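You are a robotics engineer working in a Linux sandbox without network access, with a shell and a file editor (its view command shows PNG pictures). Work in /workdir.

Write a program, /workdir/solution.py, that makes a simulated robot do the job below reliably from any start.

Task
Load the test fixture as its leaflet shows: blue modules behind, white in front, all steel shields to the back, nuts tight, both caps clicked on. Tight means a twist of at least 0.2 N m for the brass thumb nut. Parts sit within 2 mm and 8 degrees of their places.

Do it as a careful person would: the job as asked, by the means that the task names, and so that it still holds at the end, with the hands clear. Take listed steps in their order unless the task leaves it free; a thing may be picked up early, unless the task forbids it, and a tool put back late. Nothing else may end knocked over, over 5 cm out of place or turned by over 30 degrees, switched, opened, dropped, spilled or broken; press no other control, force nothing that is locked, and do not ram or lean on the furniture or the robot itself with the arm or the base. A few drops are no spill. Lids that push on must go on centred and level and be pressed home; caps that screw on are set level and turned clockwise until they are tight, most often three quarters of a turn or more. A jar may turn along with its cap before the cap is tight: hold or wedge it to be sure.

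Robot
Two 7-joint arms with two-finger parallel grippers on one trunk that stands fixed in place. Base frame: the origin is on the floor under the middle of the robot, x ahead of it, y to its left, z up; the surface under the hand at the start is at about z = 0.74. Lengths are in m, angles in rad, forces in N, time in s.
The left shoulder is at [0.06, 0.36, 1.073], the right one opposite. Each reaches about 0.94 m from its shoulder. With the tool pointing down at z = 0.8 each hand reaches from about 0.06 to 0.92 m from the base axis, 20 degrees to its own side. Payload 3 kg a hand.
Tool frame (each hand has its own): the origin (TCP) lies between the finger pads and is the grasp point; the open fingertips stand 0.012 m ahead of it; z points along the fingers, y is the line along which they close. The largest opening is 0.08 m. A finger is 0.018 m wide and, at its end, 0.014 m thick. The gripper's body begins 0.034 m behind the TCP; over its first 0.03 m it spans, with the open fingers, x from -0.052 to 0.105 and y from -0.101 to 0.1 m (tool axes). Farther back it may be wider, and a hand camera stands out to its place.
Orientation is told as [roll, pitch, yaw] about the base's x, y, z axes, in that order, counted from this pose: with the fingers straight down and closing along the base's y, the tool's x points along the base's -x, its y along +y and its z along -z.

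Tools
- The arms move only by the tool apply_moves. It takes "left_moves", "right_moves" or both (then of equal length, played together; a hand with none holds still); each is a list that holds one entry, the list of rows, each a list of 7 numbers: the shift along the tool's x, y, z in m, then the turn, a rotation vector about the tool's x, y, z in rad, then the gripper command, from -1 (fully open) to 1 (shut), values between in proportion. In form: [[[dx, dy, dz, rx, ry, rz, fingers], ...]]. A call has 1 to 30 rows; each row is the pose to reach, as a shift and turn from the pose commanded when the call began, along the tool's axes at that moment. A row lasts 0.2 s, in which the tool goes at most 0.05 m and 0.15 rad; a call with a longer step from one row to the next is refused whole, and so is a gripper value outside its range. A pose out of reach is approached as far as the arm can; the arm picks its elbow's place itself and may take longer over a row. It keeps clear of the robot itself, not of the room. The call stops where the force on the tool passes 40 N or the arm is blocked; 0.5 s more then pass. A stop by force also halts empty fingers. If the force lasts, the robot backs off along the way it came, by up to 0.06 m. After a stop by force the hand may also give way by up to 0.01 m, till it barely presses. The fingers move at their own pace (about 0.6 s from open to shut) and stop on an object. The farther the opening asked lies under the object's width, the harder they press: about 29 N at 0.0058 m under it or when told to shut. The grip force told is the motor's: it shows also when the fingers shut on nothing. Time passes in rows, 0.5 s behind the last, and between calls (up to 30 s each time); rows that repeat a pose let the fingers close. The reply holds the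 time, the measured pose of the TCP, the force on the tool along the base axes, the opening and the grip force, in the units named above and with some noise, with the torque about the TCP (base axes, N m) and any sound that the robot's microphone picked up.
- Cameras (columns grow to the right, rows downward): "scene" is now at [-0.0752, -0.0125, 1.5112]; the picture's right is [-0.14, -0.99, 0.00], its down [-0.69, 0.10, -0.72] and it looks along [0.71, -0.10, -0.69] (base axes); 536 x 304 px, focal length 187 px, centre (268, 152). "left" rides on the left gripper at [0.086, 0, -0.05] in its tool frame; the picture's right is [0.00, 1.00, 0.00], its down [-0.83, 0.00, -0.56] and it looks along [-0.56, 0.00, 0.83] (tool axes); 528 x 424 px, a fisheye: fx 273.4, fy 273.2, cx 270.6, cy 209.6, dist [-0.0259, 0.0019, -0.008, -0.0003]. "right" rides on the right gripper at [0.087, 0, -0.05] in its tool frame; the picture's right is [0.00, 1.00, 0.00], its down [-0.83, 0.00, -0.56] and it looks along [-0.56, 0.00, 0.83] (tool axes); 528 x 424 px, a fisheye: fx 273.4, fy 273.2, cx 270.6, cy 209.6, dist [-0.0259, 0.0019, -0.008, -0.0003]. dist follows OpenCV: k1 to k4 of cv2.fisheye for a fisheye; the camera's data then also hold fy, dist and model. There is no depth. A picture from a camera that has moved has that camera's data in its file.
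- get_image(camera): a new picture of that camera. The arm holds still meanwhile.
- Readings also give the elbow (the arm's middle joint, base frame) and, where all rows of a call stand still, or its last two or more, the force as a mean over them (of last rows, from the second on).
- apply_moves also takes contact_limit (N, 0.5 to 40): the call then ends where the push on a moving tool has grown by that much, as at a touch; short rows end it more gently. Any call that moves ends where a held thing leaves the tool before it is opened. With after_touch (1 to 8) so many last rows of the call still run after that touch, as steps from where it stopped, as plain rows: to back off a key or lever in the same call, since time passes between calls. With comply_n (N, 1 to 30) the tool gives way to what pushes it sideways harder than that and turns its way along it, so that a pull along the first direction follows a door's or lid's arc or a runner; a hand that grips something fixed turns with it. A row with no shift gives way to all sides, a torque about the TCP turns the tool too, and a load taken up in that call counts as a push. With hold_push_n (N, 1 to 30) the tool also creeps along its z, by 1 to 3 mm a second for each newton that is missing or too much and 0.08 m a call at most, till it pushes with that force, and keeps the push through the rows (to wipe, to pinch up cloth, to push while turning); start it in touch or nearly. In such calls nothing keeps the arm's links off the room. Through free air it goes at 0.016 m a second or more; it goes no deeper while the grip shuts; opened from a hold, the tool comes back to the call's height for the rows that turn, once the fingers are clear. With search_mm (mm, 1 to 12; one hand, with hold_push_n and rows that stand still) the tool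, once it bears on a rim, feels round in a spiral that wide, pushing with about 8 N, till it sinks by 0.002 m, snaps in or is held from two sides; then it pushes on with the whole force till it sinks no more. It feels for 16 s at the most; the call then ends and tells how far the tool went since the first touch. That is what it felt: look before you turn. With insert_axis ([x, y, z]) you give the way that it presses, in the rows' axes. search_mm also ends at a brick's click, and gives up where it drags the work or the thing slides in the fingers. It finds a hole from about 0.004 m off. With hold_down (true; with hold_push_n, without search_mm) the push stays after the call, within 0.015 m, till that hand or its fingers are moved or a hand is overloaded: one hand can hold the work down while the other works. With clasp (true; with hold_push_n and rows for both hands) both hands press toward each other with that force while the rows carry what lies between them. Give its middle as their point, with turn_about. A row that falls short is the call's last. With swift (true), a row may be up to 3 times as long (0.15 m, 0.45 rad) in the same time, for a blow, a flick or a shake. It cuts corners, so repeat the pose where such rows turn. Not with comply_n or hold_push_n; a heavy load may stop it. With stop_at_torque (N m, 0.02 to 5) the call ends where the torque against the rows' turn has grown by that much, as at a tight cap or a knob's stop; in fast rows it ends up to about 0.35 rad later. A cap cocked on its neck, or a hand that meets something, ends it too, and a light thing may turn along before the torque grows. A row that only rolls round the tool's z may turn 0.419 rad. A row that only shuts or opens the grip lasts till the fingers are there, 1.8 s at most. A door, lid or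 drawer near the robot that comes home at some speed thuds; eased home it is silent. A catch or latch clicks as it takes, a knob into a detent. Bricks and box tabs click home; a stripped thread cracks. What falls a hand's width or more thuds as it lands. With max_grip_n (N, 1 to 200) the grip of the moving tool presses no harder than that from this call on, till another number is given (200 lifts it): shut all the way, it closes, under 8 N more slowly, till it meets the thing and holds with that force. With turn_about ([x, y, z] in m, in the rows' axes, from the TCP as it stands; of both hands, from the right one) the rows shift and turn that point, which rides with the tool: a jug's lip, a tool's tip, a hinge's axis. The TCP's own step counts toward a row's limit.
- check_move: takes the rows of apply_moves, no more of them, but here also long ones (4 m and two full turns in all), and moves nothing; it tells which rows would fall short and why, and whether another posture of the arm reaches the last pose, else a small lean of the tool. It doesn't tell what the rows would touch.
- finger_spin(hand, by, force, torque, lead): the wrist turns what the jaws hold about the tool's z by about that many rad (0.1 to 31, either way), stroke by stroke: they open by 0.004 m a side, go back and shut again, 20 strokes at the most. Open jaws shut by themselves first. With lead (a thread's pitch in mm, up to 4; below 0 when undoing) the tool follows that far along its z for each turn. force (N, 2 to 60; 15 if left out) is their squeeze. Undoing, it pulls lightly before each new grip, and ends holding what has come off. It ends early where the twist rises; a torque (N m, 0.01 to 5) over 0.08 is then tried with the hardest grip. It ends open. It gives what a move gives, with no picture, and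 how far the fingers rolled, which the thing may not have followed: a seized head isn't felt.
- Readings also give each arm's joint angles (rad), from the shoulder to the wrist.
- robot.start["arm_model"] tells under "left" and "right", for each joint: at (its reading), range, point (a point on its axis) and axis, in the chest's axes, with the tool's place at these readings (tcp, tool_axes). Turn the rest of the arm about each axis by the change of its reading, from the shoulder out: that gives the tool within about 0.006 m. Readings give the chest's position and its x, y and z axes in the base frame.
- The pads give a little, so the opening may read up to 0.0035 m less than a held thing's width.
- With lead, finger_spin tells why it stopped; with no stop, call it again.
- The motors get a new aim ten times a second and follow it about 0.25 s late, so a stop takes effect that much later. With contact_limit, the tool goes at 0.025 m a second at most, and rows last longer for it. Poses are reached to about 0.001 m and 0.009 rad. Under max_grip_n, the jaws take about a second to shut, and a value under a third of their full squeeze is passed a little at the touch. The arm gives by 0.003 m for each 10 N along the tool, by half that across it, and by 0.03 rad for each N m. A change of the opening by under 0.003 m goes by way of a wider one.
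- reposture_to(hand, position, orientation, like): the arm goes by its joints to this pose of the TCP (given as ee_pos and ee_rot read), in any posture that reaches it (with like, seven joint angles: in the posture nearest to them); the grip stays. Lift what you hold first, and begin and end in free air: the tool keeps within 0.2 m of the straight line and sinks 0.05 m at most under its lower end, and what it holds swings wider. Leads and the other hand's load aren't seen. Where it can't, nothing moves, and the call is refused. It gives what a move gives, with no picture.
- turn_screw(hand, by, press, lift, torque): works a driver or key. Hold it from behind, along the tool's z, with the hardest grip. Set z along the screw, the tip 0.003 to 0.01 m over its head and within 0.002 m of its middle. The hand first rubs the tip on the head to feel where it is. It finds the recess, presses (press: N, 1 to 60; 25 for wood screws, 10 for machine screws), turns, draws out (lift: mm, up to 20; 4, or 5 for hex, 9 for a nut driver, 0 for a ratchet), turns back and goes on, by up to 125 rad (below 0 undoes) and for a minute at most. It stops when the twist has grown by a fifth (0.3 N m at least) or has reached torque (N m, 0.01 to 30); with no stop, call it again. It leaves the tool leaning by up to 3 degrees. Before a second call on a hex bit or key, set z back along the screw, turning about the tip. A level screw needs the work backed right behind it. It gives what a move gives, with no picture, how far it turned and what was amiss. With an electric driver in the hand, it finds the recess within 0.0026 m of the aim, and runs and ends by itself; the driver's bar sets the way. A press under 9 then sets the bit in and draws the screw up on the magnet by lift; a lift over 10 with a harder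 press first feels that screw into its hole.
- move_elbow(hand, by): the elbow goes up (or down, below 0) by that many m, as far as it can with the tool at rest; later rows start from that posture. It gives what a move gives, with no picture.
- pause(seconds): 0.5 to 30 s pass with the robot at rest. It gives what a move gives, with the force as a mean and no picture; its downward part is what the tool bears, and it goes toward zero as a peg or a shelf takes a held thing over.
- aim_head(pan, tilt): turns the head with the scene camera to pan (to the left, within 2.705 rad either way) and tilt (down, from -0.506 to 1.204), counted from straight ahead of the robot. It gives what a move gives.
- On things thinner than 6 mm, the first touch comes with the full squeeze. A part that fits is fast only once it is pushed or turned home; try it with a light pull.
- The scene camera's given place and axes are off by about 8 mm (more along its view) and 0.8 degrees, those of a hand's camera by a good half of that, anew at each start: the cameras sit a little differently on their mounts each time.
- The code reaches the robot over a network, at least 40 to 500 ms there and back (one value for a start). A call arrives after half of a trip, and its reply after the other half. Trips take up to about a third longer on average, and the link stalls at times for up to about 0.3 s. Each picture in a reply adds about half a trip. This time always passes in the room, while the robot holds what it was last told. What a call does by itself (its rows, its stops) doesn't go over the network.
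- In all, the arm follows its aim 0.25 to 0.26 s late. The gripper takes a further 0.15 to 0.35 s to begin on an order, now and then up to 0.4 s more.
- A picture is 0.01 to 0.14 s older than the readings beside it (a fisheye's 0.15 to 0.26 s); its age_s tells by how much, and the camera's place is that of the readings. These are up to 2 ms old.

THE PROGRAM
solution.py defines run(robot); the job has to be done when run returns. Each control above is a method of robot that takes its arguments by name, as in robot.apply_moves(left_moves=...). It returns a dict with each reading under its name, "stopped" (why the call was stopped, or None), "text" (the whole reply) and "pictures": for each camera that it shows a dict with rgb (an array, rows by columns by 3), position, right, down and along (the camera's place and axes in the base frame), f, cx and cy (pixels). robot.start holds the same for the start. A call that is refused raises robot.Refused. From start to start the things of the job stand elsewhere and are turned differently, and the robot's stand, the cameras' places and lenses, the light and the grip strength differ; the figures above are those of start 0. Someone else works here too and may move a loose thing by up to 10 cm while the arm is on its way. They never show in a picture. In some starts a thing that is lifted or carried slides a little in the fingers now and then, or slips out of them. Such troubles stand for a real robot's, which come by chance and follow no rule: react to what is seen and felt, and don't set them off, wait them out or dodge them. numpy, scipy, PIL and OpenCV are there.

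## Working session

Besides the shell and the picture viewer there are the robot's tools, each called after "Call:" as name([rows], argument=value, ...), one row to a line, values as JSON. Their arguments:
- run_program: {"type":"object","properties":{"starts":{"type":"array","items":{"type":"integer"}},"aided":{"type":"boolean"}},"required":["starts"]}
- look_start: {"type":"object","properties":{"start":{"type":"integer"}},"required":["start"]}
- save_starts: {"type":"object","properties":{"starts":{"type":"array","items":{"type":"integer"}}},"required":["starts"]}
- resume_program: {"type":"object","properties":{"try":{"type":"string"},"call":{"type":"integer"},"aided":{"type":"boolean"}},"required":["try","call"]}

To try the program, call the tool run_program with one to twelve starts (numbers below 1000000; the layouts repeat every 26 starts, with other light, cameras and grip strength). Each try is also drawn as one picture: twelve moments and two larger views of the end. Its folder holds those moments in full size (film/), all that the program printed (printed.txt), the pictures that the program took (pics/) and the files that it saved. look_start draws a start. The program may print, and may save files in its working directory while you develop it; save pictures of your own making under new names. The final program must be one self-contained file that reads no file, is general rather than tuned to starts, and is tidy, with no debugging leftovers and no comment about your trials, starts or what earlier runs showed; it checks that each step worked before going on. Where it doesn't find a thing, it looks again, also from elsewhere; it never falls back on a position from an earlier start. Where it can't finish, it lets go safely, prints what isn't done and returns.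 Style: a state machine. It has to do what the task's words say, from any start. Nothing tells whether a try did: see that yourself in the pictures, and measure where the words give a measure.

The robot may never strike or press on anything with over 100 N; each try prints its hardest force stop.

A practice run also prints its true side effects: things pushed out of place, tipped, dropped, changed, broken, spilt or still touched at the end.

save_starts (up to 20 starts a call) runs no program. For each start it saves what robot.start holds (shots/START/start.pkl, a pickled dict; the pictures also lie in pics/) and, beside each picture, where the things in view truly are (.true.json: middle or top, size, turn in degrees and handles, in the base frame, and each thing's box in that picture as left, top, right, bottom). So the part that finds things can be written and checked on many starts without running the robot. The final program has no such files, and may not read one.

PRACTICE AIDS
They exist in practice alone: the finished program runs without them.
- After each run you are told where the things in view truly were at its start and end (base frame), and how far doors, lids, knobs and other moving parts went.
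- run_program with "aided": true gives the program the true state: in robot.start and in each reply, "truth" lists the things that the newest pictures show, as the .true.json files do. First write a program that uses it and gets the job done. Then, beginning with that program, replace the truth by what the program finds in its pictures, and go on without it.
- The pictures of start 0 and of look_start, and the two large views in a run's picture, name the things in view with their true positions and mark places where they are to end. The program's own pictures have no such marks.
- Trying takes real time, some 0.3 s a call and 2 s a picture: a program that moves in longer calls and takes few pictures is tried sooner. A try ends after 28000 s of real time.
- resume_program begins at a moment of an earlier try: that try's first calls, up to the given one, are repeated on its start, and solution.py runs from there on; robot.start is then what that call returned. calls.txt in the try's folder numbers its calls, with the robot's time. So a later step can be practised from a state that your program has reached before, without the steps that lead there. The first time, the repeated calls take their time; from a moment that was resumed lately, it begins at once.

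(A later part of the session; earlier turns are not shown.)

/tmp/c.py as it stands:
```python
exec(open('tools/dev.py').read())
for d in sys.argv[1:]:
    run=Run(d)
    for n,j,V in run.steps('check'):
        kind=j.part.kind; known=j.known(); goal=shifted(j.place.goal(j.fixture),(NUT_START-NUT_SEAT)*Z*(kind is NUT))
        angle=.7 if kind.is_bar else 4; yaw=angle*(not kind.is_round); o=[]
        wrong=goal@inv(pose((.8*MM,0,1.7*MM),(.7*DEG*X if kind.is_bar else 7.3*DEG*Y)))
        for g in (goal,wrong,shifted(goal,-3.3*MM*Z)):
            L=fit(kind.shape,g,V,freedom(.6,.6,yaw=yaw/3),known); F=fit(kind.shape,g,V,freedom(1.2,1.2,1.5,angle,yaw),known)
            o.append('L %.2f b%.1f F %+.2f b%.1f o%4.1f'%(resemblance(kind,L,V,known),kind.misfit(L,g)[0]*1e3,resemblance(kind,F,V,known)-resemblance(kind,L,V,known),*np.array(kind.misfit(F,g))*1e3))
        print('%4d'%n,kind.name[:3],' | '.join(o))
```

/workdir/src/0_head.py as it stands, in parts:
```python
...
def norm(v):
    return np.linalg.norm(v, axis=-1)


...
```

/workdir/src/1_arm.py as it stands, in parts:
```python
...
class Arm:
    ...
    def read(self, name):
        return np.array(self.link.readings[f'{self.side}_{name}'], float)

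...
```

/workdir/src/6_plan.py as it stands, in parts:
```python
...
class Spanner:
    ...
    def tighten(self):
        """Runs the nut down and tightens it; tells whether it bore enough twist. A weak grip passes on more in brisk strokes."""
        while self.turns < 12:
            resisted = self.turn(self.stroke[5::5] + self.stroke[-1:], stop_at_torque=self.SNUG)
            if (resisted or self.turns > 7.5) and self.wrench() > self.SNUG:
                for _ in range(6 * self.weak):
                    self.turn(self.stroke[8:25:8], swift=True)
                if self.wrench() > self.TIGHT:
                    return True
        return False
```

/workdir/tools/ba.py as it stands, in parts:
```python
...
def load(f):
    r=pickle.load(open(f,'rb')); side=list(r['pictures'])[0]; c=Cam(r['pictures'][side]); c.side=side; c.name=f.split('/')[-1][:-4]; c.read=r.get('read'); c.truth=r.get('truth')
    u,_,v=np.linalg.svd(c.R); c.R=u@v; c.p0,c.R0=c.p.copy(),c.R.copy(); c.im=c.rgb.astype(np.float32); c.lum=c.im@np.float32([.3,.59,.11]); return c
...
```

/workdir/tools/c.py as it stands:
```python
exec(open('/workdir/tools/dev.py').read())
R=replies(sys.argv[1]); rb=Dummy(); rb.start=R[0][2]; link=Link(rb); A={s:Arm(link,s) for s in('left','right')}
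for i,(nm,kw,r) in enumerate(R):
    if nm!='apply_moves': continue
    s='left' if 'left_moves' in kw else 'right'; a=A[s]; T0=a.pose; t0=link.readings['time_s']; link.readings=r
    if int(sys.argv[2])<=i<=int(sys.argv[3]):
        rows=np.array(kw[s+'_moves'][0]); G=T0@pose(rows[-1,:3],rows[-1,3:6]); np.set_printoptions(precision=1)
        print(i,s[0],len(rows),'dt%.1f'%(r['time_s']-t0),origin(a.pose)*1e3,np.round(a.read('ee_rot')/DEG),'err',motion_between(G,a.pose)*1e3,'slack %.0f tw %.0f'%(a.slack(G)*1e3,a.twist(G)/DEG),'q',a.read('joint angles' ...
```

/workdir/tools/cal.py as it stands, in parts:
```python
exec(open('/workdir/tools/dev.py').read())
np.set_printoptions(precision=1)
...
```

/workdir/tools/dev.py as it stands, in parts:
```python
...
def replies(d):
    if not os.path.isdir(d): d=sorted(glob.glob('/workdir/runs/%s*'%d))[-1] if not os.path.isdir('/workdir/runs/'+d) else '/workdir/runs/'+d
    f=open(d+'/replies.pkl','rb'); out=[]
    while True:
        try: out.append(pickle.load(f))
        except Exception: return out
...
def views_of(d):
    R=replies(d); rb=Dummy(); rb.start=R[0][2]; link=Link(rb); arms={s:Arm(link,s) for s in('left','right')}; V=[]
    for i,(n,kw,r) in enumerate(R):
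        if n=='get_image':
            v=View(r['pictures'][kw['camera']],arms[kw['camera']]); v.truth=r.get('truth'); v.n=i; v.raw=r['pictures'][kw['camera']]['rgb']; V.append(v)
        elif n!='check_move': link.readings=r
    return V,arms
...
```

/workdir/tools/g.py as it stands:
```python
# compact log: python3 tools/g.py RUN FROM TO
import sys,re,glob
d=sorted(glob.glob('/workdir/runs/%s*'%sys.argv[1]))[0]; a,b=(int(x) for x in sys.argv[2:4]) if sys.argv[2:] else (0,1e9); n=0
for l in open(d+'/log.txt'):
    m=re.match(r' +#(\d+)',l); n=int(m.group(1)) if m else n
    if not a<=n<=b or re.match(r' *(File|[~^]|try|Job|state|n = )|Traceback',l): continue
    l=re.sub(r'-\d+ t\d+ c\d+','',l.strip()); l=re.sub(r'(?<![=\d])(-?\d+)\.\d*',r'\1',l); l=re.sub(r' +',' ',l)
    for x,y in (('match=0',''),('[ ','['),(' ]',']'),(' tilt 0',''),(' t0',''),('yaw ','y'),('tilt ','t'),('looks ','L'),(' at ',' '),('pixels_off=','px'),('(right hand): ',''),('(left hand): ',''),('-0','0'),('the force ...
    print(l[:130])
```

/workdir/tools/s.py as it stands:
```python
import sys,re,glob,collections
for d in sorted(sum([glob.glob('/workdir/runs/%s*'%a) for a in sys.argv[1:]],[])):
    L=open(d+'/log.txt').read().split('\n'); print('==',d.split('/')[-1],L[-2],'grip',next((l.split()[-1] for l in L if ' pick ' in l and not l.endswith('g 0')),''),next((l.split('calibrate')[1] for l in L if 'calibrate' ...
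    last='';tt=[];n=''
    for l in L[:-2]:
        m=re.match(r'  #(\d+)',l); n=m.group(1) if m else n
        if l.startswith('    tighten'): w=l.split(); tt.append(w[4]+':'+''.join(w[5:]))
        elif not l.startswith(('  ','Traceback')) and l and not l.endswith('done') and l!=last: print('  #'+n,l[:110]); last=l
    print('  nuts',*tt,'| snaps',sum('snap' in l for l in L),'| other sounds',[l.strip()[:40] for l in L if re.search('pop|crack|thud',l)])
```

Call:
run_program(starts=[130,131,132,133,134,135,136,137,138,139,140,154])

```text
start 130: the program ran to its end; ended at 2505 s after 1146 calls; force stops 0; side effects: none; picture: runs/038_start130/film.png
truly, at the start (base frame, m): nest bar middle [0.898, -0.29, 0.749], turned -91.0 degrees; contact bar middle [0.727, -0.381, 0.746], turned -93.0 degrees; blue sensor module middle [0.861, 0.316, 0.748], turned -99.0 degrees; blue sensor module middle [0.854, 0.275, 0.748], turned -99.0 degrees; blue sensor module middle [0.847, 0.235, 0.748], turned -99.0 degrees; blue sensor module middle [0.84, 0.194, 0.748], turned -99.0 degrees; blue sensor module middle [0.834, 0.154, 0.748], turned -99.0 degrees; nest bar middle [0.81, -0.394, 0.749], turned -100.0 degrees; contact bar middle [0.638, -0.344, 0.746], turned -96.0 degrees; white sensor module middle [0.809, 0.324, 0.748], turned 81.0 degrees; white sensor module middle [0.803, 0.284, 0.748], turned 81.0 degrees; white sensor module middle [0.796, 0.243, 0.748], turned 81.0 degrees; white sensor module middle [0.789, 0.203, 0.748], turned 81.0 degrees; white sensor module middle [0.782, 0.162, 0.748], turned 81.0 degrees; brass thumb nut middle [0.618, 0.29, 0.747], turned -90.0 degrees; brass thumb nut middle [0.592, 0.151, 0.747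], turned -123.0 degrees
truly, at the end (base frame, m): nest bar middle [0.849, -0.05, 0.763], turned -90.0 degrees; contact bar middle [0.778, -0.051, 0.777], turned -90.0 degrees; blue sensor module middle [0.848, 0.026, 0.766], turned -90.0 degrees; blue sensor module middle [0.849, -0.011, 0.766], turned -90.0 degrees; blue sensor module middle [0.849, -0.05, 0.766], turned -90.0 degrees; blue sensor module middle [0.849, -0.088, 0.766], turned -90.0 degrees; blue sensor module middle [0.849, -0.126, 0.766], turned -90.0 degrees; nest bar middle [0.778, -0.05, 0.763], turned -90.0 degrees; contact bar middle [0.849, -0.051, 0.777], turned -90.0 degrees; white sensor module middle [0.778, 0.026, 0.766], turned -90.0 degrees; white sensor module middle [0.778, -0.012, 0.766], turned -90.0 degrees; white sensor module middle [0.778, -0.05, 0.766], turned -90.0 degrees; white sensor module middle [0.778, -0.088, 0.766], turned -90.0 degrees; white sensor module middle [0.778, -0.126, 0.766], turned -90.0 degrees; brass thumb nut middle [0.849, 0.071, 0.789], turned -134.0 degrees; brass thumb nut middle [0.777, -0.173, 0.789], turned -121.0 degrees

start 131: the program ran to its end; ended at 3142 s after 1341 calls; force stops 0; side effects: none; picture: runs/038_start131/film.png
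truly, at the start (base frame, m): nest bar middle [0.901, -0.251, 0.749], turned -91.0 degrees; contact bar middle [0.744, -0.383, 0.746], turned -98.0 degrees; blue sensor module middle [0.841, 0.377, 0.748], turned -96.0 degrees; blue sensor module middle [0.836, 0.337, 0.748], turned -96.0 degrees; blue sensor module middle [0.832, 0.296, 0.748], turned -96.0 degrees; blue sensor module middle [0.828, 0.255, 0.748], turned -96.0 degrees; blue sensor module middle [0.824, 0.214, 0.748], turned -96.0 degrees; nest bar middle [0.828, -0.371, 0.749], turned -93.0 degrees; contact bar middle [0.677, -0.282, 0.746], turned -93.0 degrees; white sensor module middle [0.789, 0.383, 0.748], turned 84.0 degrees; white sensor module middle [0.785, 0.342, 0.748], turned 84.0 degrees; white sensor module middle [0.781, 0.301, 0.748], turned 84.0 degrees; white sensor module middle [0.776, 0.26, 0.748], turned 84.0 degrees; white sensor module middle [0.772, 0.22, 0.748], turned 84.0 degrees; brass thumb nut middle [0.592, 0.275, 0.747], turned -94.0 degrees; brass thumb nut middle [0.656, 0.147, 0.747], turned -55.0 degrees
truly, at the end (base frame, m): nest bar middle [0.848, -0.051, 0.763], turned -90.0 degrees; contact bar middle [0.778, -0.051, 0.777], turned -90.0 degrees; blue sensor module middle [0.848, 0.025, 0.766], turned -90.0 degrees; blue sensor module middle [0.848, -0.013, 0.766], turned -90.0 degrees; blue sensor module middle [0.848, -0.051, 0.766], turned -90.0 degrees; blue sensor module middle [0.848, -0.089, 0.766], turned -90.0 degrees; blue sensor module middle [0.848, -0.127, 0.766], turned -90.0 degrees; nest bar middle [0.777, -0.051, 0.763], turned -90.0 degrees; contact bar middle [0.849, -0.05, 0.777], turned -90.0 degrees; white sensor module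 middle [0.778, 0.025, 0.766], turned -90.0 degrees; white sensor module middle [0.777, -0.013, 0.766], turned -91.0 degrees; white sensor module middle [0.777, -0.051, 0.766], turned -91.0 degrees; white sensor module middle [0.777, -0.089, 0.766], turned -90.0 degrees; white sensor module middle [0.777, -0.127, 0.766], turned -91.0 degrees; brass thumb nut middle [0.777, 0.072, 0.789], turned -130.0 degrees; brass thumb nut middle [0.849, 0.072, 0.789], turned -60.0 degrees

start 132: the program ran to its end; ended at 2397 s after 1141 calls; force stops 0; side effects: none; picture: runs/038_start132/film.png
truly, at the start (base frame, m): nest bar middle [0.913, -0.402, 0.749], turned -84.0 degrees; contact bar middle [0.628, -0.356, 0.746], turned -94.0 degrees; blue sensor module middle [0.839, 0.366, 0.748], turned -95.0 degrees; blue sensor module middle [0.835, 0.325, 0.748], turned -95.0 degrees; blue sensor module middle [0.831, 0.285, 0.748], turned -95.0 degrees; blue sensor module middle [0.827, 0.244, 0.748], turned -95.0 degrees; blue sensor module middle [0.823, 0.203, 0.748], turned -95.0 degrees; nest bar middle [0.802, -0.36, 0.749], turned -84.0 degrees; contact bar middle [0.698, -0.337, 0.746], turned -89.0 degrees; white sensor module middle [0.787, 0.371, 0.748], turned 85.0 degrees; white sensor module middle [0.783, 0.33, 0.748], turned 85.0 degrees; white sensor module middle [0.779, 0.29, 0.748], turned 85.0 degrees; white sensor module middle [0.775, 0.249, 0.748], turned 85.0 degrees; white sensor module middle [0.772, 0.208, 0.748], turned 85.0 degrees; brass thumb nut middle [0.588, 0.235, 0.747], turned -86.0 degrees; brass thumb nut middle [0.651, 0.229, 0.747], turned -114.0 degrees
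truly, at the end (base frame, m): nest bar middle [0.778, -0.051, 0.763], turned 90.0 degrees; contact bar middle [0.777, -0.051, 0.777], turned -90.0 degrees; blue sensor module middle [0.848, 0.025, 0.766], turned -90.0 degrees; blue sensor module middle [0.848, -0.014, 0.766], turned -90.0 degrees; blue sensor module middle [0.848, -0.052, 0.766], turned -90.0 degrees; blue sensor module middle [0.848, -0.09, 0.766], turned -90.0 degrees; blue sensor module middle [0.848, -0.128, 0.766], turned -90.0 degrees; nest bar middle [0.848, -0.051, 0.763], turned -90.0 degrees; contact bar middle [0.849, -0.051, 0.777], turned -90.0 degrees; white sensor module middle [0.778, 0.024, 0.766], turned -90.0 degrees; white sensor module middle [0.778, -0.014, 0.766], turned -90.0 degrees; white sensor module middle [0.778, -0.051, 0.766], turned -90.0 degrees; white sensor module middle [0.778, -0.089, 0.766], turned -90.0 degrees; white sensor module middle [0.778, -0.128, 0.766], turned -90.0 degrees; brass thumb nut middle [0.777, 0.071, 0.789], turned -119.0 degrees; brass thumb nut middle [0.777, -0.173, 0.789], turned -160.0 degrees

start 133: the program ran to its end; ended at 2515 s after 1119 calls; force stops 2, the hardest at 40 N; side effects: none; picture: runs/038_start133/film.png
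truly, at the start (base frame, m): nest bar middle [0.897, -0.356, 0.749], turned -83.0 degrees; contact bar middle [0.742, -0.394, 0.746], turned -95.0 degrees; blue sensor module middle [0.814, 0.301, 0.748], turned -88.0 degrees; blue sensor module middle [0.815, 0.26, 0.748], turned -88.0 degrees; blue sensor module middle [0.816, 0.219, 0.748], turned -88.0 degrees; blue sensor module middle [0.817, 0.178, 0.748], turned -88.0 degrees; blue sensor module middle [0.818, 0.137, 0.748], turned -88.0 degrees; nest bar middle [0.813, -0.336, 0.749], turned -96.0 degrees; contact bar middle [0.588, -0.34, 0.746], turned -93.0 degrees; white sensor module middle [0.762, 0.299, 0.748], turned 92.0 degrees; white sensor module middle [0.763, 0.258, 0.748], turned 92.0 degrees; white sensor module middle [0.764, 0.217, 0.748], turned 92.0 degrees; white sensor module middle [0.765, 0.176, 0.748], turned 92.0 degrees; white sensor module middle [0.766, 0.135, 0.748], turned 92.0 degrees; brass thumb nut middle [0.595, 0.315, 0.747], turned -54.0 degrees; brass thumb nut middle [0.69, 0.311, 0.747], turned -105.0 degrees
truly, at the end (base frame, m): nest bar middle [0.777, -0.05, 0.763], turned -90.0 degrees; contact bar middle [0.776, -0.05, 0.777], turned -90.0 degrees; blue sensor module middle [0.85, 0.024, 0.766], turned -90.0 degrees; blue sensor module middle [0.85, -0.013, 0.766], turned -90.0 degrees; blue sensor module middle [0.849, -0.052, 0.766], turned -90.0 degrees; blue sensor module middle [0.85, -0.09, 0.766], turned -90.0 degrees; blue sensor module middle [0.849, -0.127, 0.766], turned -90.0 degrees; nest bar middle [0.85, -0.051, 0.763], turned -90.0 degrees; contact bar middle [0.849, -0.05, 0.777], turned -90.0 degrees; white sensor module middle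 [0.777, 0.027, 0.766], turned -90.0 degrees; white sensor module middle [0.777, -0.011, 0.766], turned -90.0 degrees; white sensor module middle [0.778, -0.049, 0.766], turned -90.0 degrees; white sensor module middle [0.778, -0.088, 0.766], turned -89.0 degrees; white sensor module middle [0.777, -0.126, 0.766], turned -90.0 degrees; brass thumb nut middle [0.777, 0.071, 0.789], turned -107.0 degrees; brass thumb nut middle [0.777, -0.173, 0.789], turned -138.0 degrees

start 134: the program ran to its end; ended at 2611 s after 1124 calls; force stops 0; side effects: none; picture: runs/038_start134/film.png
truly, at the start (base frame, m): nest bar middle [0.889, -0.384, 0.749], turned -92.0 degrees; contact bar middle [0.727, -0.342, 0.746], turned -86.0 degrees; blue sensor module middle [0.828, 0.321, 0.748], turned -90.0 degrees; blue sensor module middle [0.828, 0.28, 0.748], turned -90.0 degrees; blue sensor module middle [0.828, 0.239, 0.748], turned -90.0 degrees; blue sensor module middle [0.827, 0.198, 0.748], turned -90.0 degrees; blue sensor module middle [0.827, 0.157, 0.748], turned -90.0 degrees; nest bar middle [0.805, -0.353, 0.749], turned -94.0 degrees; contact bar middle [0.624, -0.289, 0.746], turned -71.0 degrees; white sensor module middle [0.776, 0.321, 0.748], turned 90.0 degrees; white sensor module middle [0.776, 0.28, 0.748], turned 90.0 degrees; white sensor module middle [0.776, 0.239, 0.748], turned 90.0 degrees; white sensor module middle [0.775, 0.198, 0.748], turned 90.0 degrees; white sensor module middle [0.775, 0.157, 0.748], turned 90.0 degrees; brass thumb nut middle [0.682, 0.375, 0.747], turned -89.0 degrees; brass thumb nut middle [0.649, 0.261, 0.747], turned -92.0 degrees
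truly, at the end (base frame, m): nest bar middle [0.776, -0.05, 0.763], turned -90.0 degrees; contact bar middle [0.777, -0.051, 0.777], turned -90.0 degrees; blue sensor module middle [0.85, 0.027, 0.766], turned -91.0 degrees; blue sensor module middle [0.85, -0.012, 0.766], turned -90.0 degrees; blue sensor module middle [0.85, -0.05, 0.766], turned -90.0 degrees; blue sensor module middle [0.85, -0.088, 0.766], turned -90.0 degrees; blue sensor module middle [0.85, -0.125, 0.766], turned -90.0 degrees; nest bar middle [0.85, -0.05, 0.763], turned -90.0 degrees; contact bar middle [0.849, -0.05, 0.777], turned -90.0 degrees; white sensor module middle [0.776, 0.026, 0.766], turned -90.0 degrees; white sensor module middle [0.776, -0.012, 0.766], turned -90.0 degrees; white sensor module middle [0.776, -0.05, 0.766], turned -90.0 degrees; white sensor module middle [0.777, -0.088, 0.766], turned -90.0 degrees; white sensor module middle [0.776, -0.127, 0.766], turned -90.0 degrees; brass thumb nut middle [0.777, -0.173, 0.789], turned -132.0 degrees; brass thumb nut middle [0.849, 0.071, 0.789], turned -113.0 degrees

start 135: the program ran to its end; ended at 2794 s after 1287 calls; force stops 0; side effects: none; picture: runs/038_start135/film.png
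truly, at the start (base frame, m): nest bar middle [0.882, -0.387, 0.749], turned -90.0 degrees; contact bar middle [0.636, -0.316, 0.746], turned -93.0 degrees; blue sensor module middle [0.866, 0.347, 0.748], turned -107.0 degrees; blue sensor module middle [0.854, 0.308, 0.748], turned -107.0 degrees; blue sensor module middle [0.842, 0.269, 0.748], turned -107.0 degrees; blue sensor module middle [0.83, 0.229, 0.748], turned -107.0 degrees; blue sensor module middle [0.818, 0.19, 0.748], turned -107.0 degrees; nest bar middle [0.804, -0.394, 0.749], turned -81.0 degrees; contact bar middle [0.682, -0.303, 0.746], turned -90.0 degrees; white sensor module middle [0.817, 0.362, 0.748], turned 73.0 degrees; white sensor module middle [0.805, 0.323, 0.748], turned 73.0 degrees; white sensor module middle [0.793, 0.284, 0.748], turned 73.0 degrees; white sensor module middle [0.781, 0.245, 0.748], turned 73.0 degrees; white sensor module middle [0.768, 0.205, 0.748], turned 73.0 degrees; brass thumb nut middle [0.594, 0.321, 0.747], turned -107.0 degrees; brass thumb nut middle [0.669, 0.252, 0.747], turned -124.0 degrees
truly, at the end (base frame, m): nest bar middle [0.778, -0.051, 0.763], turned -90.0 degrees; contact bar middle [0.776, -0.05, 0.777], turned -90.0 degrees; blue sensor module middle [0.848, 0.025, 0.766], turned -90.0 degrees; blue sensor module middle [0.849, -0.013, 0.766], turned -90.0 degrees; blue sensor module middle [0.848, -0.05, 0.766], turned -90.0 degrees; blue sensor module middle [0.848, -0.088, 0.766], turned -90.0 degrees; blue sensor module middle [0.848, -0.126, 0.766], turned -90.0 degrees; nest bar middle [0.848, -0.05, 0.763], turned -90.0 degrees; contact bar middle [0.85, -0.05, 0.777], turned -90.0 degrees; white sensor module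 middle [0.778, 0.026, 0.766], turned -89.0 degrees; white sensor module middle [0.778, -0.012, 0.766], turned -90.0 degrees; white sensor module middle [0.778, -0.05, 0.766], turned -90.0 degrees; white sensor module middle [0.778, -0.089, 0.766], turned -90.0 degrees; white sensor module middle [0.778, -0.127, 0.766], turned -90.0 degrees; brass thumb nut middle [0.777, 0.071, 0.789], turned -169.0 degrees; brass thumb nut middle [0.777, -0.173, 0.789], turned -178.0 degrees

start 136: the program ran to its end; ended at 2364 s after 1136 calls; force stops 0; side effects: none; picture: runs/038_start136/film.png
truly, at the start (base frame, m): nest bar middle [0.883, -0.403, 0.749], turned -87.0 degrees; contact bar middle [0.731, -0.368, 0.746], turned -84.0 degrees; blue sensor module middle [0.84, 0.378, 0.748], turned -91.0 degrees; blue sensor module middle [0.839, 0.337, 0.748], turned -91.0 degrees; blue sensor module middle [0.838, 0.296, 0.748], turned -91.0 degrees; blue sensor module middle [0.837, 0.255, 0.748], turned -91.0 degrees; blue sensor module middle [0.837, 0.214, 0.748], turned -91.0 degrees; nest bar middle [0.81, -0.389, 0.749], turned -97.0 degrees; contact bar middle [0.628, -0.349, 0.746], turned -73.0 degrees; white sensor module middle [0.788, 0.379, 0.748], turned 89.0 degrees; white sensor module middle [0.787, 0.338, 0.748], turned 89.0 degrees; white sensor module middle [0.786, 0.297, 0.748], turned 89.0 degrees; white sensor module middle [0.785, 0.256, 0.748], turned 89.0 degrees; white sensor module middle [0.785, 0.215, 0.748], turned 89.0 degrees; brass thumb nut middle [0.686, 0.357, 0.747], turned -79.0 degrees; brass thumb nut middle [0.652, 0.158, 0.747], turned -108.0 degrees
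truly, at the end (base frame, m): nest bar middle [0.778, -0.051, 0.763], turned -90.0 degrees; contact bar middle [0.778, -0.051, 0.777], turned -90.0 degrees; blue sensor module middle [0.849, 0.025, 0.766], turned -90.0 degrees; blue sensor module middle [0.849, -0.012, 0.766], turned -90.0 degrees; blue sensor module middle [0.848, -0.051, 0.766], turned -90.0 degrees; blue sensor module middle [0.848, -0.088, 0.766], turned -90.0 degrees; blue sensor module middle [0.848, -0.126, 0.766], turned -90.0 degrees; nest bar middle [0.848, -0.05, 0.763], turned -90.0 degrees; contact bar middle [0.849, -0.05, 0.777], turned -90.0 degrees; white sensor module middle [0.777, 0.024, 0.766], turned -90.0 degrees; white sensor module middle [0.778, -0.013, 0.766], turned -90.0 degrees; white sensor module middle [0.777, -0.051, 0.766], turned -90.0 degrees; white sensor module middle [0.778, -0.089, 0.766], turned -90.0 degrees; white sensor module middle [0.778, -0.128, 0.766], turned -90.0 degrees; brass thumb nut middle [0.777, 0.071, 0.789], turned -130.0 degrees; brass thumb nut middle [0.777, -0.173, 0.789], turned -141.0 degrees

start 137: the program ran to its end; ended at 2956 s after 1194 calls; force stops 0; side effects: none; picture: runs/038_start137/film.png
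truly, at the start (base frame, m): nest bar middle [0.934, -0.344, 0.749], turned -66.0 degrees; contact bar middle [0.73, -0.358, 0.746], turned -94.0 degrees; blue sensor module middle [0.829, 0.343, 0.748], turned -91.0 degrees; blue sensor module middle [0.828, 0.302, 0.748], turned -91.0 degrees; blue sensor module middle [0.827, 0.261, 0.748], turned -91.0 degrees; blue sensor module middle [0.826, 0.22, 0.748], turned -91.0 degrees; blue sensor module middle [0.825, 0.179, 0.748], turned -91.0 degrees; nest bar middle [0.787, -0.36, 0.749], turned -89.0 degrees; contact bar middle [0.673, -0.321, 0.746], turned -94.0 degrees; white sensor module middle [0.777, 0.345, 0.748], turned 89.0 degrees; white sensor module middle [0.776, 0.304, 0.748], turned 89.0 degrees; white sensor module middle [0.775, 0.263, 0.748], turned 89.0 degrees; white sensor module middle [0.774, 0.222, 0.748], turned 89.0 degrees; white sensor module middle [0.773, 0.181, 0.748], turned 89.0 degrees; brass thumb nut middle [0.633, 0.251, 0.747], turned -114.0 degrees; brass thumb nut middle [0.645, 0.298, 0.747], turned -80.0 degrees
truly, at the end (base frame, m): nest bar middle [0.777, -0.05, 0.763], turned 90.0 degrees; contact bar middle [0.778, -0.051, 0.777], turned -90.0 degrees; blue sensor module middle [0.85, 0.027, 0.766], turned -90.0 degrees; blue sensor module middle [0.85, -0.012, 0.766], turned -90.0 degrees; blue sensor module middle [0.85, -0.049, 0.766], turned -90.0 degrees; blue sensor module middle [0.85, -0.087, 0.766], turned -90.0 degrees; blue sensor module middle [0.85, -0.125, 0.766], turned -90.0 degrees; nest bar middle [0.85, -0.05, 0.763], turned -90.0 degrees; contact bar middle [0.85, -0.05, 0.777], turned -90.0 degrees; white sensor module middle [0.776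, 0.027, 0.766], turned -90.0 degrees; white sensor module middle [0.776, -0.011, 0.766], turned -90.0 degrees; white sensor module middle [0.776, -0.049, 0.766], turned -89.0 degrees; white sensor module middle [0.777, -0.087, 0.766], turned -90.0 degrees; white sensor module middle [0.777, -0.126, 0.766], turned -90.0 degrees; brass thumb nut middle [0.777, -0.172, 0.789], turned -157.0 degrees; brass thumb nut middle [0.777, 0.072, 0.789], turned -129.0 degrees

start 138: the program ran to its end; ended at 3010 s after 1376 calls; force stops 0; side effects: none; picture: runs/038_start138/film.png
truly, at the start (base frame, m): nest bar middle [0.882, -0.338, 0.749], turned -88.0 degrees; contact bar middle [0.755, -0.341, 0.746], turned -94.0 degrees; blue sensor module middle [0.82, 0.376, 0.748], turned -84.0 degrees; blue sensor module middle [0.824, 0.335, 0.748], turned -84.0 degrees; blue sensor module middle [0.829, 0.294, 0.748], turned -84.0 degrees; blue sensor module middle [0.833, 0.253, 0.748], turned -84.0 degrees; blue sensor module middle [0.838, 0.213, 0.748], turned -84.0 degrees; nest bar middle [0.817, -0.37, 0.749], turned -92.0 degrees; contact bar middle [0.681, -0.402, 0.746], turned -77.0 degrees; white sensor module middle [0.768, 0.37, 0.748], turned 96.0 degrees; white sensor module middle [0.773, 0.329, 0.748], turned 96.0 degrees; white sensor module middle [0.777, 0.289, 0.748], turned 96.0 degrees; white sensor module middle [0.782, 0.248, 0.748], turned 96.0 degrees; white sensor module middle [0.786, 0.207, 0.748], turned 96.0 degrees; brass thumb nut middle [0.59, 0.251, 0.747], turned -77.0 degrees; brass thumb nut middle [0.654, 0.25, 0.747], turned -82.0 degrees
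truly, at the end (base frame, m): nest bar middle [0.849, -0.05, 0.763], turned -90.0 degrees; contact bar middle [0.849, -0.051, 0.777], turned -90.0 degrees; blue sensor module middle [0.849, 0.026, 0.766], turned -90.0 degrees; blue sensor module middle [0.849, -0.012, 0.766], turned -90.0 degrees; blue sensor module middle [0.849, -0.05, 0.766], turned -90.0 degrees; blue sensor module middle [0.85, -0.088, 0.766], turned -90.0 degrees; blue sensor module middle [0.849, -0.126, 0.766], turned -91.0 degrees; nest bar middle [0.776, -0.051, 0.763], turned -90.0 degrees; contact bar middle [0.778, -0.05, 0.777], turned -90.0 degrees; white sensor module middle [0.776, 0.025, 0.766], turned -90.0 degrees; white sensor module middle [0.776, -0.013, 0.766], turned -90.0 degrees; white sensor module middle [0.776, -0.051, 0.766], turned -90.0 degrees; white sensor module middle [0.777, -0.089, 0.766], turned -90.0 degrees; white sensor module middle [0.777, -0.126, 0.766], turned -90.0 degrees; brass thumb nut middle [0.777, 0.071, 0.789], turned -108.0 degrees; brass thumb nut middle [0.777, -0.173, 0.789], turned -118.0 degrees
solution.py:1857: RuntimeWarning: invalid value encountered in arcsin
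  c = j.carry; G = c.grasp; o.append('%s %s head %.0f z %s at %s -> %s %.0f' % (c.arm.side, 'final' if c.final else 'over' if c.onward else 'via', heading_of((part.pose @ G)[:3, 1]) / DEG - 90, np.arcsin(G[:2, 2]) / DEG, origin(G) * 1e3, origin(c.target)[:2] * 1e3, heading_of(c.target[:3, 0]) / DEG))

start 139: the program ran to its end; ended at 2740 s after 1271 calls; force stops 0; side effects: none; picture: runs/038_start139/film.png
truly, at the start (base frame, m): nest bar middle [0.895, -0.4, 0.749], turned -96.0 degrees; contact bar middle [0.738, -0.379, 0.746], turned -92.0 degrees; blue sensor module middle [0.86, 0.352, 0.748], turned -98.0 degrees; blue sensor module middle [0.855, 0.312, 0.748], turned -98.0 degrees; blue sensor module middle [0.849, 0.271, 0.748], turned -98.0 degrees; blue sensor module middle [0.844, 0.23, 0.748], turned -98.0 degrees; blue sensor module middle [0.839, 0.19, 0.748], turned -98.0 degrees; nest bar middle [0.788, -0.357, 0.749], turned -89.0 degrees; contact bar middle [0.591, -0.322, 0.746], turned -88.0 degrees; white sensor module middle [0.809, 0.359, 0.748], turned 82.0 degrees; white sensor module middle [0.803, 0.318, 0.748], turned 82.0 degrees; white sensor module middle [0.798, 0.278, 0.748], turned 82.0 degrees; white sensor module middle [0.793, 0.237, 0.748], turned 82.0 degrees; white sensor module middle [0.787, 0.197, 0.748], turned 82.0 degrees; brass thumb nut middle [0.611, 0.315, 0.747], turned -97.0 degrees; brass thumb nut middle [0.633, 0.171, 0.747], turned -122.0 degrees
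truly, at the end (base frame, m): nest bar middle [0.776, -0.051, 0.763], turned -90.0 degrees; contact bar middle [0.778, -0.05, 0.777], turned -90.0 degrees; blue sensor module middle [0.849, 0.026, 0.766], turned -89.0 degrees; blue sensor module middle [0.848, -0.012, 0.766], turned -90.0 degrees; blue sensor module middle [0.848, -0.05, 0.766], turned -90.0 degrees; blue sensor module middle [0.848, -0.088, 0.766], turned -90.0 degrees; blue sensor module middle [0.848, -0.127, 0.766], turned -90.0 degrees; nest bar middle [0.848, -0.051, 0.763], turned -90.0 degrees; contact bar middle [0.849, -0.05, 0.777], turned -90.0 degrees; white sensor module middle [0.776, 0.025, 0.766], turned -90.0 degrees; white sensor module middle [0.776, -0.014, 0.766], turned -90.0 degrees; white sensor module middle [0.776, -0.051, 0.766], turned -90.0 degrees; white sensor module middle [0.777, -0.089, 0.766], turned -90.0 degrees; white sensor module middle [0.776, -0.127, 0.766], turned -90.0 degrees; brass thumb nut middle [0.777, 0.071, 0.789], turned -148.0 degrees; brass thumb nut middle [0.777, -0.173, 0.789], turned -174.0 degrees

start 140: the program ran to its end; ended at 2456 s after 1107 calls; force stops 0; side effects: none; picture: runs/038_start140/film.png
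truly, at the start (base frame, m): nest bar middle [0.936, -0.371, 0.749], turned -107.0 degrees; contact bar middle [0.728, -0.395, 0.746], turned -85.0 degrees; blue sensor module middle [0.844, 0.306, 0.748], turned -98.0 degrees; blue sensor module middle [0.839, 0.266, 0.748], turned -98.0 degrees; blue sensor module middle [0.833, 0.225, 0.748], turned -98.0 degrees; blue sensor module middle [0.828, 0.184, 0.748], turned -98.0 degrees; blue sensor module middle [0.822, 0.144, 0.748], turned -98.0 degrees; nest bar middle [0.819, -0.388, 0.749], turned -91.0 degrees; contact bar middle [0.626, -0.378, 0.746], turned -75.0 degrees; white sensor module middle [0.793, 0.313, 0.748], turned 82.0 degrees; white sensor module middle [0.787, 0.273, 0.748], turned 82.0 degrees; white sensor module middle [0.782, 0.232, 0.748], turned 82.0 degrees; white sensor module middle [0.776, 0.191, 0.748], turned 82.0 degrees; white sensor module middle [0.771, 0.151, 0.748], turned 82.0 degrees; brass thumb nut middle [0.688, 0.319, 0.747], turned -96.0 degrees; brass thumb nut middle [0.644, 0.142, 0.747], turned -84.0 degrees
truly, at the end (base frame, m): nest bar middle [0.778, -0.051, 0.763], turned -90.0 degrees; contact bar middle [0.85, -0.05, 0.777], turned -90.0 degrees; blue sensor module middle [0.848, 0.024, 0.766], turned -91.0 degrees; blue sensor module middle [0.848, -0.013, 0.766], turned -90.0 degrees; blue sensor module middle [0.848, -0.052, 0.766], turned -90.0 degrees; blue sensor module middle [0.848, -0.089, 0.766], turned -90.0 degrees; blue sensor module middle [0.848, -0.128, 0.766], turned -90.0 degrees; nest bar middle [0.848, -0.051, 0.763], turned -90.0 degrees; contact bar middle [0.777, -0.05, 0.777], turned -90.0 degrees; white sensor module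 middle [0.777, 0.024, 0.766], turned -90.0 degrees; white sensor module middle [0.777, -0.013, 0.766], turned -90.0 degrees; white sensor module middle [0.778, -0.051, 0.766], turned -90.0 degrees; white sensor module middle [0.778, -0.09, 0.766], turned -90.0 degrees; white sensor module middle [0.778, -0.127, 0.766], turned -90.0 degrees; brass thumb nut middle [0.777, 0.071, 0.789], turned -146.0 degrees; brass thumb nut middle [0.777, -0.173, 0.789], turned -134.0 degrees

start 154: the program ran to its end; ended at 2480 s after 1177 calls; force stops 0; side effects: none; picture: runs/038_start154/film.png
truly, at the start (base frame, m): nest bar middle [0.909, -0.403, 0.749], turned -77.0 degrees; contact bar middle [0.735, -0.362, 0.746], turned -99.0 degrees; blue sensor module middle [0.825, 0.344, 0.748], turned -83.0 degrees; blue sensor module middle [0.83, 0.304, 0.748], turned -83.0 degrees; blue sensor module middle [0.835, 0.263, 0.748], turned -83.0 degrees; blue sensor module middle [0.84, 0.222, 0.748], turned -83.0 degrees; blue sensor module middle [0.846, 0.182, 0.748], turned -83.0 degrees; nest bar middle [0.816, -0.401, 0.749], turned -86.0 degrees; contact bar middle [0.651, -0.359, 0.746], turned -80.0 degrees; white sensor module middle [0.773, 0.338, 0.748], turned 97.0 degrees; white sensor module middle [0.779, 0.297, 0.748], turned 97.0 degrees; white sensor module middle [0.784, 0.257, 0.748], turned 97.0 degrees; white sensor module middle [0.789, 0.216, 0.748], turned 97.0 degrees; white sensor module middle [0.794, 0.175, 0.748], turned 97.0 degrees; brass thumb nut middle [0.598, 0.329, 0.747], turned -73.0 degrees; brass thumb nut middle [0.604, 0.276, 0.747], turned -91.0 degrees
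truly, at the end (base frame, m): nest bar middle [0.778, -0.05, 0.763], turned 90.0 degrees; contact bar middle [0.849, -0.051, 0.777], turned -90.0 degrees; blue sensor module middle [0.849, 0.026, 0.766], turned -90.0 degrees; blue sensor module middle [0.849, -0.012, 0.766], turned -90.0 degrees; blue sensor module middle [0.849, -0.05, 0.766], turned -91.0 degrees; blue sensor module middle [0.849, -0.088, 0.766], turned -90.0 degrees; blue sensor module middle [0.849, -0.126, 0.766], turned -90.0 degrees; nest bar middle [0.849, -0.05, 0.763], turned -90.0 degrees; contact bar middle [0.778, -0.051, 0.777], turned -90.0 degrees; white sensor module middle [0.778, 0.026, 0.766], turned -91.0 degrees; white sensor module middle [0.778, -0.012, 0.766], turned -90.0 degrees; white sensor module middle [0.778, -0.05, 0.766], turned -90.0 degrees; white sensor module middle [0.778, -0.088, 0.766], turned -90.0 degrees; white sensor module middle [0.778, -0.127, 0.766], turned -90.0 degrees; brass thumb nut middle [0.777, 0.071, 0.789], turned -126.0 degrees; brass thumb nut middle [0.777, -0.173, 0.789], turned -134.0 degrees
```

```bash
cd /workdir && python3 tools/s.py 038 | cut -c1-190; rm -rf /tmp/src_038; cp -r src /tmp/src_038
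```

```text
== 038_start130 cpu 146 calls 1146 grip 41  [732.5 -50.5 754.1] -0.6 picks 32 touch 13 retries 1
  #197 no. 3 blue module: the part seems to have been moved
  #540 front contact bar: the part slipped out of the fingers
  #1140 The fixture is loaded.
  nuts 6.3:r!w50w40 6.3:r!w45w48 6.3:r!w44w40 6.3:r!w42w52 | snaps 2 | other sounds []
== 038_start131 cpu 180 calls 1341 grip 24  [732.8 -50.8 753.9] -0.7 picks 34 touch 17 retries 3
  #168 no. 2 blue module: the part does not go in
  #234 no. 3 blue module: the part does not go in
  #450 no. 4 white module: the part has slid in the fingers
  #450 no. 4 white module: the part slipped out of the fingers
  #453 no. 4 white module: the part is not where it was
  #1335 The fixture is loaded.
  nuts 7.6:r!w30WWWWWWw23 7.7:r!w28WWWWWWw31 7.6:r!w26WWWWWWw28 7.5:r!w28WWWWWWw29 | snaps 2 | other sounds []
== 038_start132 cpu 95 calls 1141 grip 34  [733.1 -51.  754. ] -1.2 picks 30 touch 18 retries 1
  #1135 The fixture is loaded.
  nuts 6.4:r!w36w38 6.3:r!w26w34 6.3:r!w39w36 6.3:r!w30w36 | snaps 2 | other sounds []
== 038_start133 cpu 98 calls 1119 grip 32  [733.6 -50.4 753.2] -1.1 picks 28 touch 20 retries 2
  #323 no. 2 white module: the part has slid in the fingers
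  #1113 The fixture is loaded.
  nuts 6.3:r!w26w45 6.3:r!w36w37 6.3:r!w38w36 6.3:r!w6r!w37w46 | snaps 2 | other sounds []
== 038_start134 cpu 87 calls 1124 grip 30  [732.7 -50.2 753.6] -1.1 picks 27 touch 20 retries 3
  #1118 The fixture is loaded.
  nuts 6.4:r!w40w38 6.3:r!w38w43 6.3:r!w38w38 6.3:r!w4r!w38w34 | snaps 2 | other sounds []
== 038_start135 cpu 229 calls 1287 grip 39  [733.2 -51.1 753.6] -1.4 picks 35 touch 16 retries 3
  #420 no. 5 white module: the part slipped out of the fingers
  #746 back left thumb nut: the part slipped out of the fingers
  #1077 front left thumb nut: the part slipped out of the fingers
  #1281 The fixture is loaded.
  nuts 6.3:r!w40w36 6.3:r!w40w39 6.3:r!w33w44 6.3:r!w3r!w52w40 | snaps 2 | other sounds []
== 038_start136 cpu 95 calls 1136 grip 39  [732.4 -51.4 753.6] -1.1 picks 30 touch 12 retries 1
  #693 back left thumb nut: the fingers met something on the way down
  #1130 The fixture is loaded.
  nuts 6.2:r!w4r!w4r!w45w44 6.3:r!w42w36 6.3:r!w38w39 6.3:r!w43w42 | snaps 2 | other sounds []
== 038_start137 cpu 139 calls 1194 grip 35  [732.7 -50.  754.1] 0.0 picks 30 touch 7 retries 0
  #105 front nest bar: the part slipped out of the fingers
  #296 no. 1 white module: the part slipped out of the fingers
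  #979 front left thumb nut: the part slipped out of the fingers
  #1188 The fixture is loaded.
  nuts 6.4:r!w43w36 6.2:r!w45w40 6.3:r!w36w38 6.3:r!w33w42 | snaps 2 | other sounds []
== 038_start138 cpu 146 calls 1376 grip 22  [732.3 -50.8 754.2] -0.5 picks 28 touch 13 retries 0
  #456 back contact bar: the part slipped out of the fingers
  #1370 The fixture is loaded.
  nuts 10.6:r!w24WWWWWWw21r!w18WWWWWWw22r!w29WWWWWWw25 7.7:r!w26WWWWWWw22 7.5:r!w22WWWWWWw22 7.5:r!w26WWWWWWw24 | snaps 2 | other sounds []
== 038_start139 cpu 96 calls 1271 grip 23  [733.  -50.1 753.5] -0.1 picks 29 touch 13 retries 3
  #1265 The fixture is loaded.
  nuts 7.5:r!w20WWWWWWw24 8.0:r!w18WWWWWWw26 7.5:r!w30WWWWWWw24 7.6:r!w2r!w4r!w25WWWWWWw23 | snaps 2 | other sounds []
== 038_start140 cpu 99 calls 1107 grip 32  [732.8 -51.1 754.2] 0.0 picks 29 touch 7 retries 0
  #1101 The fixture is loaded.
  nuts 6.4:r!w24w26 6.3:r!w27w38 6.3:r!w28w33 6.4:r!w26w32 | snaps 2 | other sounds []
== 038_start154 cpu 100 calls 1177 grip 35  [733.3 -50.4 753.5] -1.5 picks 29 touch 13 retries 2
  #260 no. 5 blue module: the part has slid in the fingers
  #335 no. 2 white module: the part seems to have been moved
  #1171 The fixture is loaded.
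  nuts 6.4:r!w38w35 6.3:r!w32w43 6.3:r!w34w37 6.3:r!w4r!w22w34 | snaps 2 | other sounds []
```

```bash
cd /workdir && ls runs/038_start130/film | tail -4; cat runs/038_start133/log.txt | grep -n 'stopped' | grep -v 'force on' | head -5; cat > /tmp/t.py <<'EOF'
exec(open('/workdir/tools/dev.py').read())
for d in sys.argv[1:]:
    R=replies(d); on=False; out=[]
    for i,(n,kw,r) in enumerate(R):
        if 'stop_at_torque' in kw and r['stopped']: on=True
        if on and n=='get_image': break
        if on:
            t=[t for t in r.get('truth') or [] if 'nut' in t['name'] and norm(np.array(t['centre'])-[.849,.071,.79])<.01]
            if r['left_width']<.03: out.append('%s%.0f:%.0f'%('W'*('swift' in kw),t[0]['yaw'] if t else 0,100*r['left_wrist_torque'][2]))
            elif out[-1]!='|': out.append('|')
    print(d,*out)
EOF
python3 /tmp/t.py 037_start69 037_start68 037_start67; python3 - <<'EOF'
import pickle
f=open('/workdir/runs/038_start133/replies.pkl','rb'); i=0
while True:
    try: n,kw,r=pickle.load(f)
    except Exception: break
    s=r.get('stopped') or ''
    if s and 'contact_limit' not in kw and 'torque g' not in s or '40' in s: print(i,[k for k in kw],s[:200])
    i+=1
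EOF
```

```text
08_1332s.png
09_1641s.png
10_2129s.png
11_2505s.png
037_start69 -95:-5 | -95:5 -95:2 -95:-6 -96:9 -99:4 -101:6 -104:15 -106:3 -109:18 -111:29 -113:20 -113:18 -113:24 -113:20 -113:14 -113:6 -113:13 -113:0 | -113:10 W-116:26 | -116:17 W-118:14 | -118:-2 W-119:16 | -119:9 W-121:5 | -121:12 W-121:9 | -121:11 W-122:14 | -122:-6 -122:22 -122:25 -122:14 -122:12 -122:19 -122:7 -122:3 -122:-6 -122:4 -122:-1 -122:-7 -122:0 -122:28 -122:25 -122:10 -122:17 -123:6 |
037_start68 0:-11 | 0:0 0:9 0:13 0:13 0:8 0:0 0:2 0:3 0:-1 0:14 0:8 0:20 0:29 0:19 0:25 0:37 0:47 0:31 | 0:-8 0:-7 0:-11 0:3 0:26 0:36 0:44 0:26 0:30 0:14 0:6 0:16 0:13 0:5 0:4 0:-18 0:5 0:32 |
037_start67 -19:-12 | -19:-2 -19:-5 -21:-4 -24:0 -27:27 -29:0 -31:13 -34:10 -36:12 -38:26 -39:21 -39:22 -39:26 -40:11 -40:14 -40:19 -40:16 -40:8 | -40:10 -40:10 -40:5 -40:20 -40:18 -40:9 -40:4 -40:0 -40:11 -41:18 -42:49 -44:25 -44:27 -44:27 -44:15 -45:19 -45:23 -45:15 |
140 ['right_moves'] stopped in row 1 (right hand): the force on the tool passed its limit at 40 N (the readings are from after the stop); the commanded pose is now the measured one
385 ['left_moves'] stopped in row 1 (left hand): the force on the tool passed its limit at 40 N (the readings are from after the stop); the commanded pose is now the measured one
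```

```bash
cd /workdir && python3 tools/s.py 036_start127 | head -1 | cut -c1-60; python3 tools/g.py 038_start133 128 146; python3 tools/c.py 038_start133 138 142 | sed 's/q \[[^]]*\]//' | cut -c1-190; python3 tools/g.py 038_start133 374 390; python3 tools/c.py 038_start133 383 386 | sed 's/q \[[^]]*\]//' | cut -c1-190; python3 tools/g.py 038_start131 155 180;  python3 tools/c.py 038_start131 168 184 | sed 's/q \[[^]]*\]//;s/slack.*F/F/' | cut -c1-130
```

```text
== 036_start127 cpu 107 calls 1076 grip 24  [733.4 -50.7 753
#129 plan right final head 0 z [20 0] [0 0 16] -> [849 -126] 0
#129 pick px1.60 w 14 g 32
#136 check_grasp slid=0.00 [849 -127 775] y0
#140 stopped in row 1 the force on [0, 0, 0]
#137 insert short=0
#141 check .64 beside=0.71 over=0.00 [849 -127 764] y0
no. 1 blue module done
#145 inspect .89 L1 [818 178 746] y1
138 r 5 dt2.1 [ 848.4 -127.5  782.7] [  0. -20.   0.] err [-0.  -0.2  0.3  0.  -0.2 -0.1] slack 37 tw 66  F [ 0.1 -0.3 -0. ] w14.0 
139 r 6 dt1.9 [ 847.8 -126.2  776.6] [  0. -20.   0.] err [-0.6  1.2  0.7  0.  -0.2 -0.1] slack 36 tw 66  F [0.5 0.2 0.1] w14.0 
140 r 2 dt1.3 [ 847.6 -126.1  776.6] [  0. -20.   0.] err [-0.2  0.1  0.  -0.9  6.  -0.3] slack 37 tw 66  F [-0.6 -0.2  1.8] w25.2 ): the force on the tool passed its limit 
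141 r 4 dt1.5 [ 847.7 -127.2  805.7] [  0. -20.   0.] err [ 0.1 -1.1 -0.9 -0.   0.   0. ] slack 41 tw 66  F [ 0.5  0.  -0.2] w25.2 
142 r 9 dt3.0 [842.1 -79.3 819.1] [  0. -24.   0.] err [-0.7  3.1  0.   0.  -1.1  1. ] slack 42 tw 72  F [0.3 0.1 0. ] w25.2 
#381 check_grasp slid=0.00 [778 -11 774] y0
#385 stopped in row 1 the force on t [0, 0, 0]
#382 insert short=0
#386 check .88 beside=0.50 over=0.00 [777 -10 764] y0
no. 4 white module done
#390 inspect .77 L1 [762 299 746] y-178
383 l 5 dt2.1 [778.  -11.1 782.7] [   0.   20. -180.] err [0.  0.1 0.5 0.2 0.1 0.4] slack 46 tw 100  F [-0.2  0.1  0.2] w14.1 
384 l 6 dt1.9 [776.6 -11.3 776.9] [  0.  20. 180.] err [-1.3 -0.2  1.  -1.8  1.1 -6.5] slack 45 tw 100  F [-0.5 -3.1  1.6] w14.1 
385 l 2 dt1.2 [776.2 -10.6 776.8] [  0.  20. 180.] err [-0.4  0.7 -0.1  0.   0.   0. ] slack 46 tw 100  F [-0.7 -2.5  2.6] w25.2 : the force on the tool passed its limit a
386 l 4 dt1.5 [776.3  -9.8 805.9] [  0.  20. 180.] err [ 0.1  0.8 -0.9  1.9  2.   0.7] slack 52 tw 100  F [-0.2 -0.4 -0.1] w25.3 
#156 inspect .85 L1 [644 89 743] y0
#160 plan right final head 1 z [20 0] [0 0 16] -> [847 -89] 0
#160 pick px1.78 w 14 g 24
#167 check_grasp slid=0.00 [847 -88 775] y0
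#168 insert short=3.10 TRIES 6
no. 2 blue module: the part does not go in
169 r 5 dt2.3 [847.9 -88.9 782.8] [  0. -20.  -1.] err [ 0.2 -0.1  0.6 -0.  -0.1 -0.2] F [-0.  -0.2 -0.1] w14.5 
170 r 6 dt2.0 [848.5 -89.1 778.7] [  0. -20.  -1.] err [ 0.6 -0.2  2.7 -0.  -2.2 -0.3] F [2.6 0.8 2.5] w14.5 
171 r 3 dt1.3 [848.5 -89.1 778.6] [  0. -20.  -0.] err [-0.   0.  -0.1 -0.   0.   2. ] F [3.2 0.2 3.2] w14.5 
172 r 6 dt2.0 [846.3 -89.  782.5] [  0. -20.  -1.] err [-1.8  0.1 -2.9  0.   3.  -2. ] F [-0.1  0.   0.1] w14.5 
173 r 6 dt2.0 [847.3 -88.8 780. ] [  0. -20.  -0.] err [ 0.9  0.2  4.3 -0.  -2.   1.7] F [-1.2 -1.   4. ] w14.5 
174 r 6 dt2.0 [846.9 -89.9 783. ] [  0. -20.  -1.] err [-0.4 -0.3 -3.8  0.   2.  -2. ] F [-0.1  0.1 -0.6] w14.5 
175 r 6 dt2.0 [848.2 -89.2 778.9] [  0. -20.   0.] err [ 1.3  0.7  2.7  1.9 -3.1  9.4] F [1.8 1.3 3.8] w14.5 
176 r 3 dt1.3 [848.3 -89.2 778.8] [  0. -20.   0.] err [ 0.1 -0.  -0.1  0.   0.   0. ] F [2.  0.9 3.4] w14.5 
177 r 6 dt2.0 [846.5 -90.  783.1] [  0. -20.   0.] err [-1.4 -0.8 -2.5 -1.9  3.  -0.7] F [-0.1 -0.   0. ] w14.5 
178 r 6 dt2.0 [847.9 -89.9 779.4] [  0. -20.   0.] err [ 1.4  0.1  3.1  1.9 -3.2  0.9] F [ 2.  -0.3  3.4] w14.5 
179 r 3 dt1.3 [848.  -89.7 779.2] [  0. -20.   0.] err [ 0.1  0.2 -0.2 -0.   0.  -0. ] F [1.6 0.1 3.2] w14.5 
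180 r 6 dt2.0 [846.1 -89.4 783.4] [  0. -20.   0.] err [-1.5 -0.1 -2.6 -1.9  3.  -0.7] F [-0.   0.1 -0. ] w14.5 
181 r 6 dt2.0 [847.  -89.7 780. ] [  0. -20.   0.] err [ 0.9 -0.3  3.5  0.  -0.2  0.2] F [ 0.5 -0.1 -0.4] w14.5 ): the force on th
182 r 5 dt1.7 [848.4 -87.4 782.6] [  0. -20.   0.] err [ 0.8  0.1 -0.2 -0.  -2.   0. ] F [-0.   0.1 -0.2] w14.5 
183 r 6 dt1.7 [847.8 -87.5 779.9] [  0. -20.   0.] err [-0.1 -0.   4.  -0.  -0.3  0.2] F [ 0.2 -0.3  0.4] w14.5 ): the force on th
184 r 14 dt3.7 [642.3  87.7 766.6] [  0. -20.   1.] err [-1.5 -1.   0.6  0.1  0.  -0.6] F [ 0.1  0.5 -0.5] w14.5 
```

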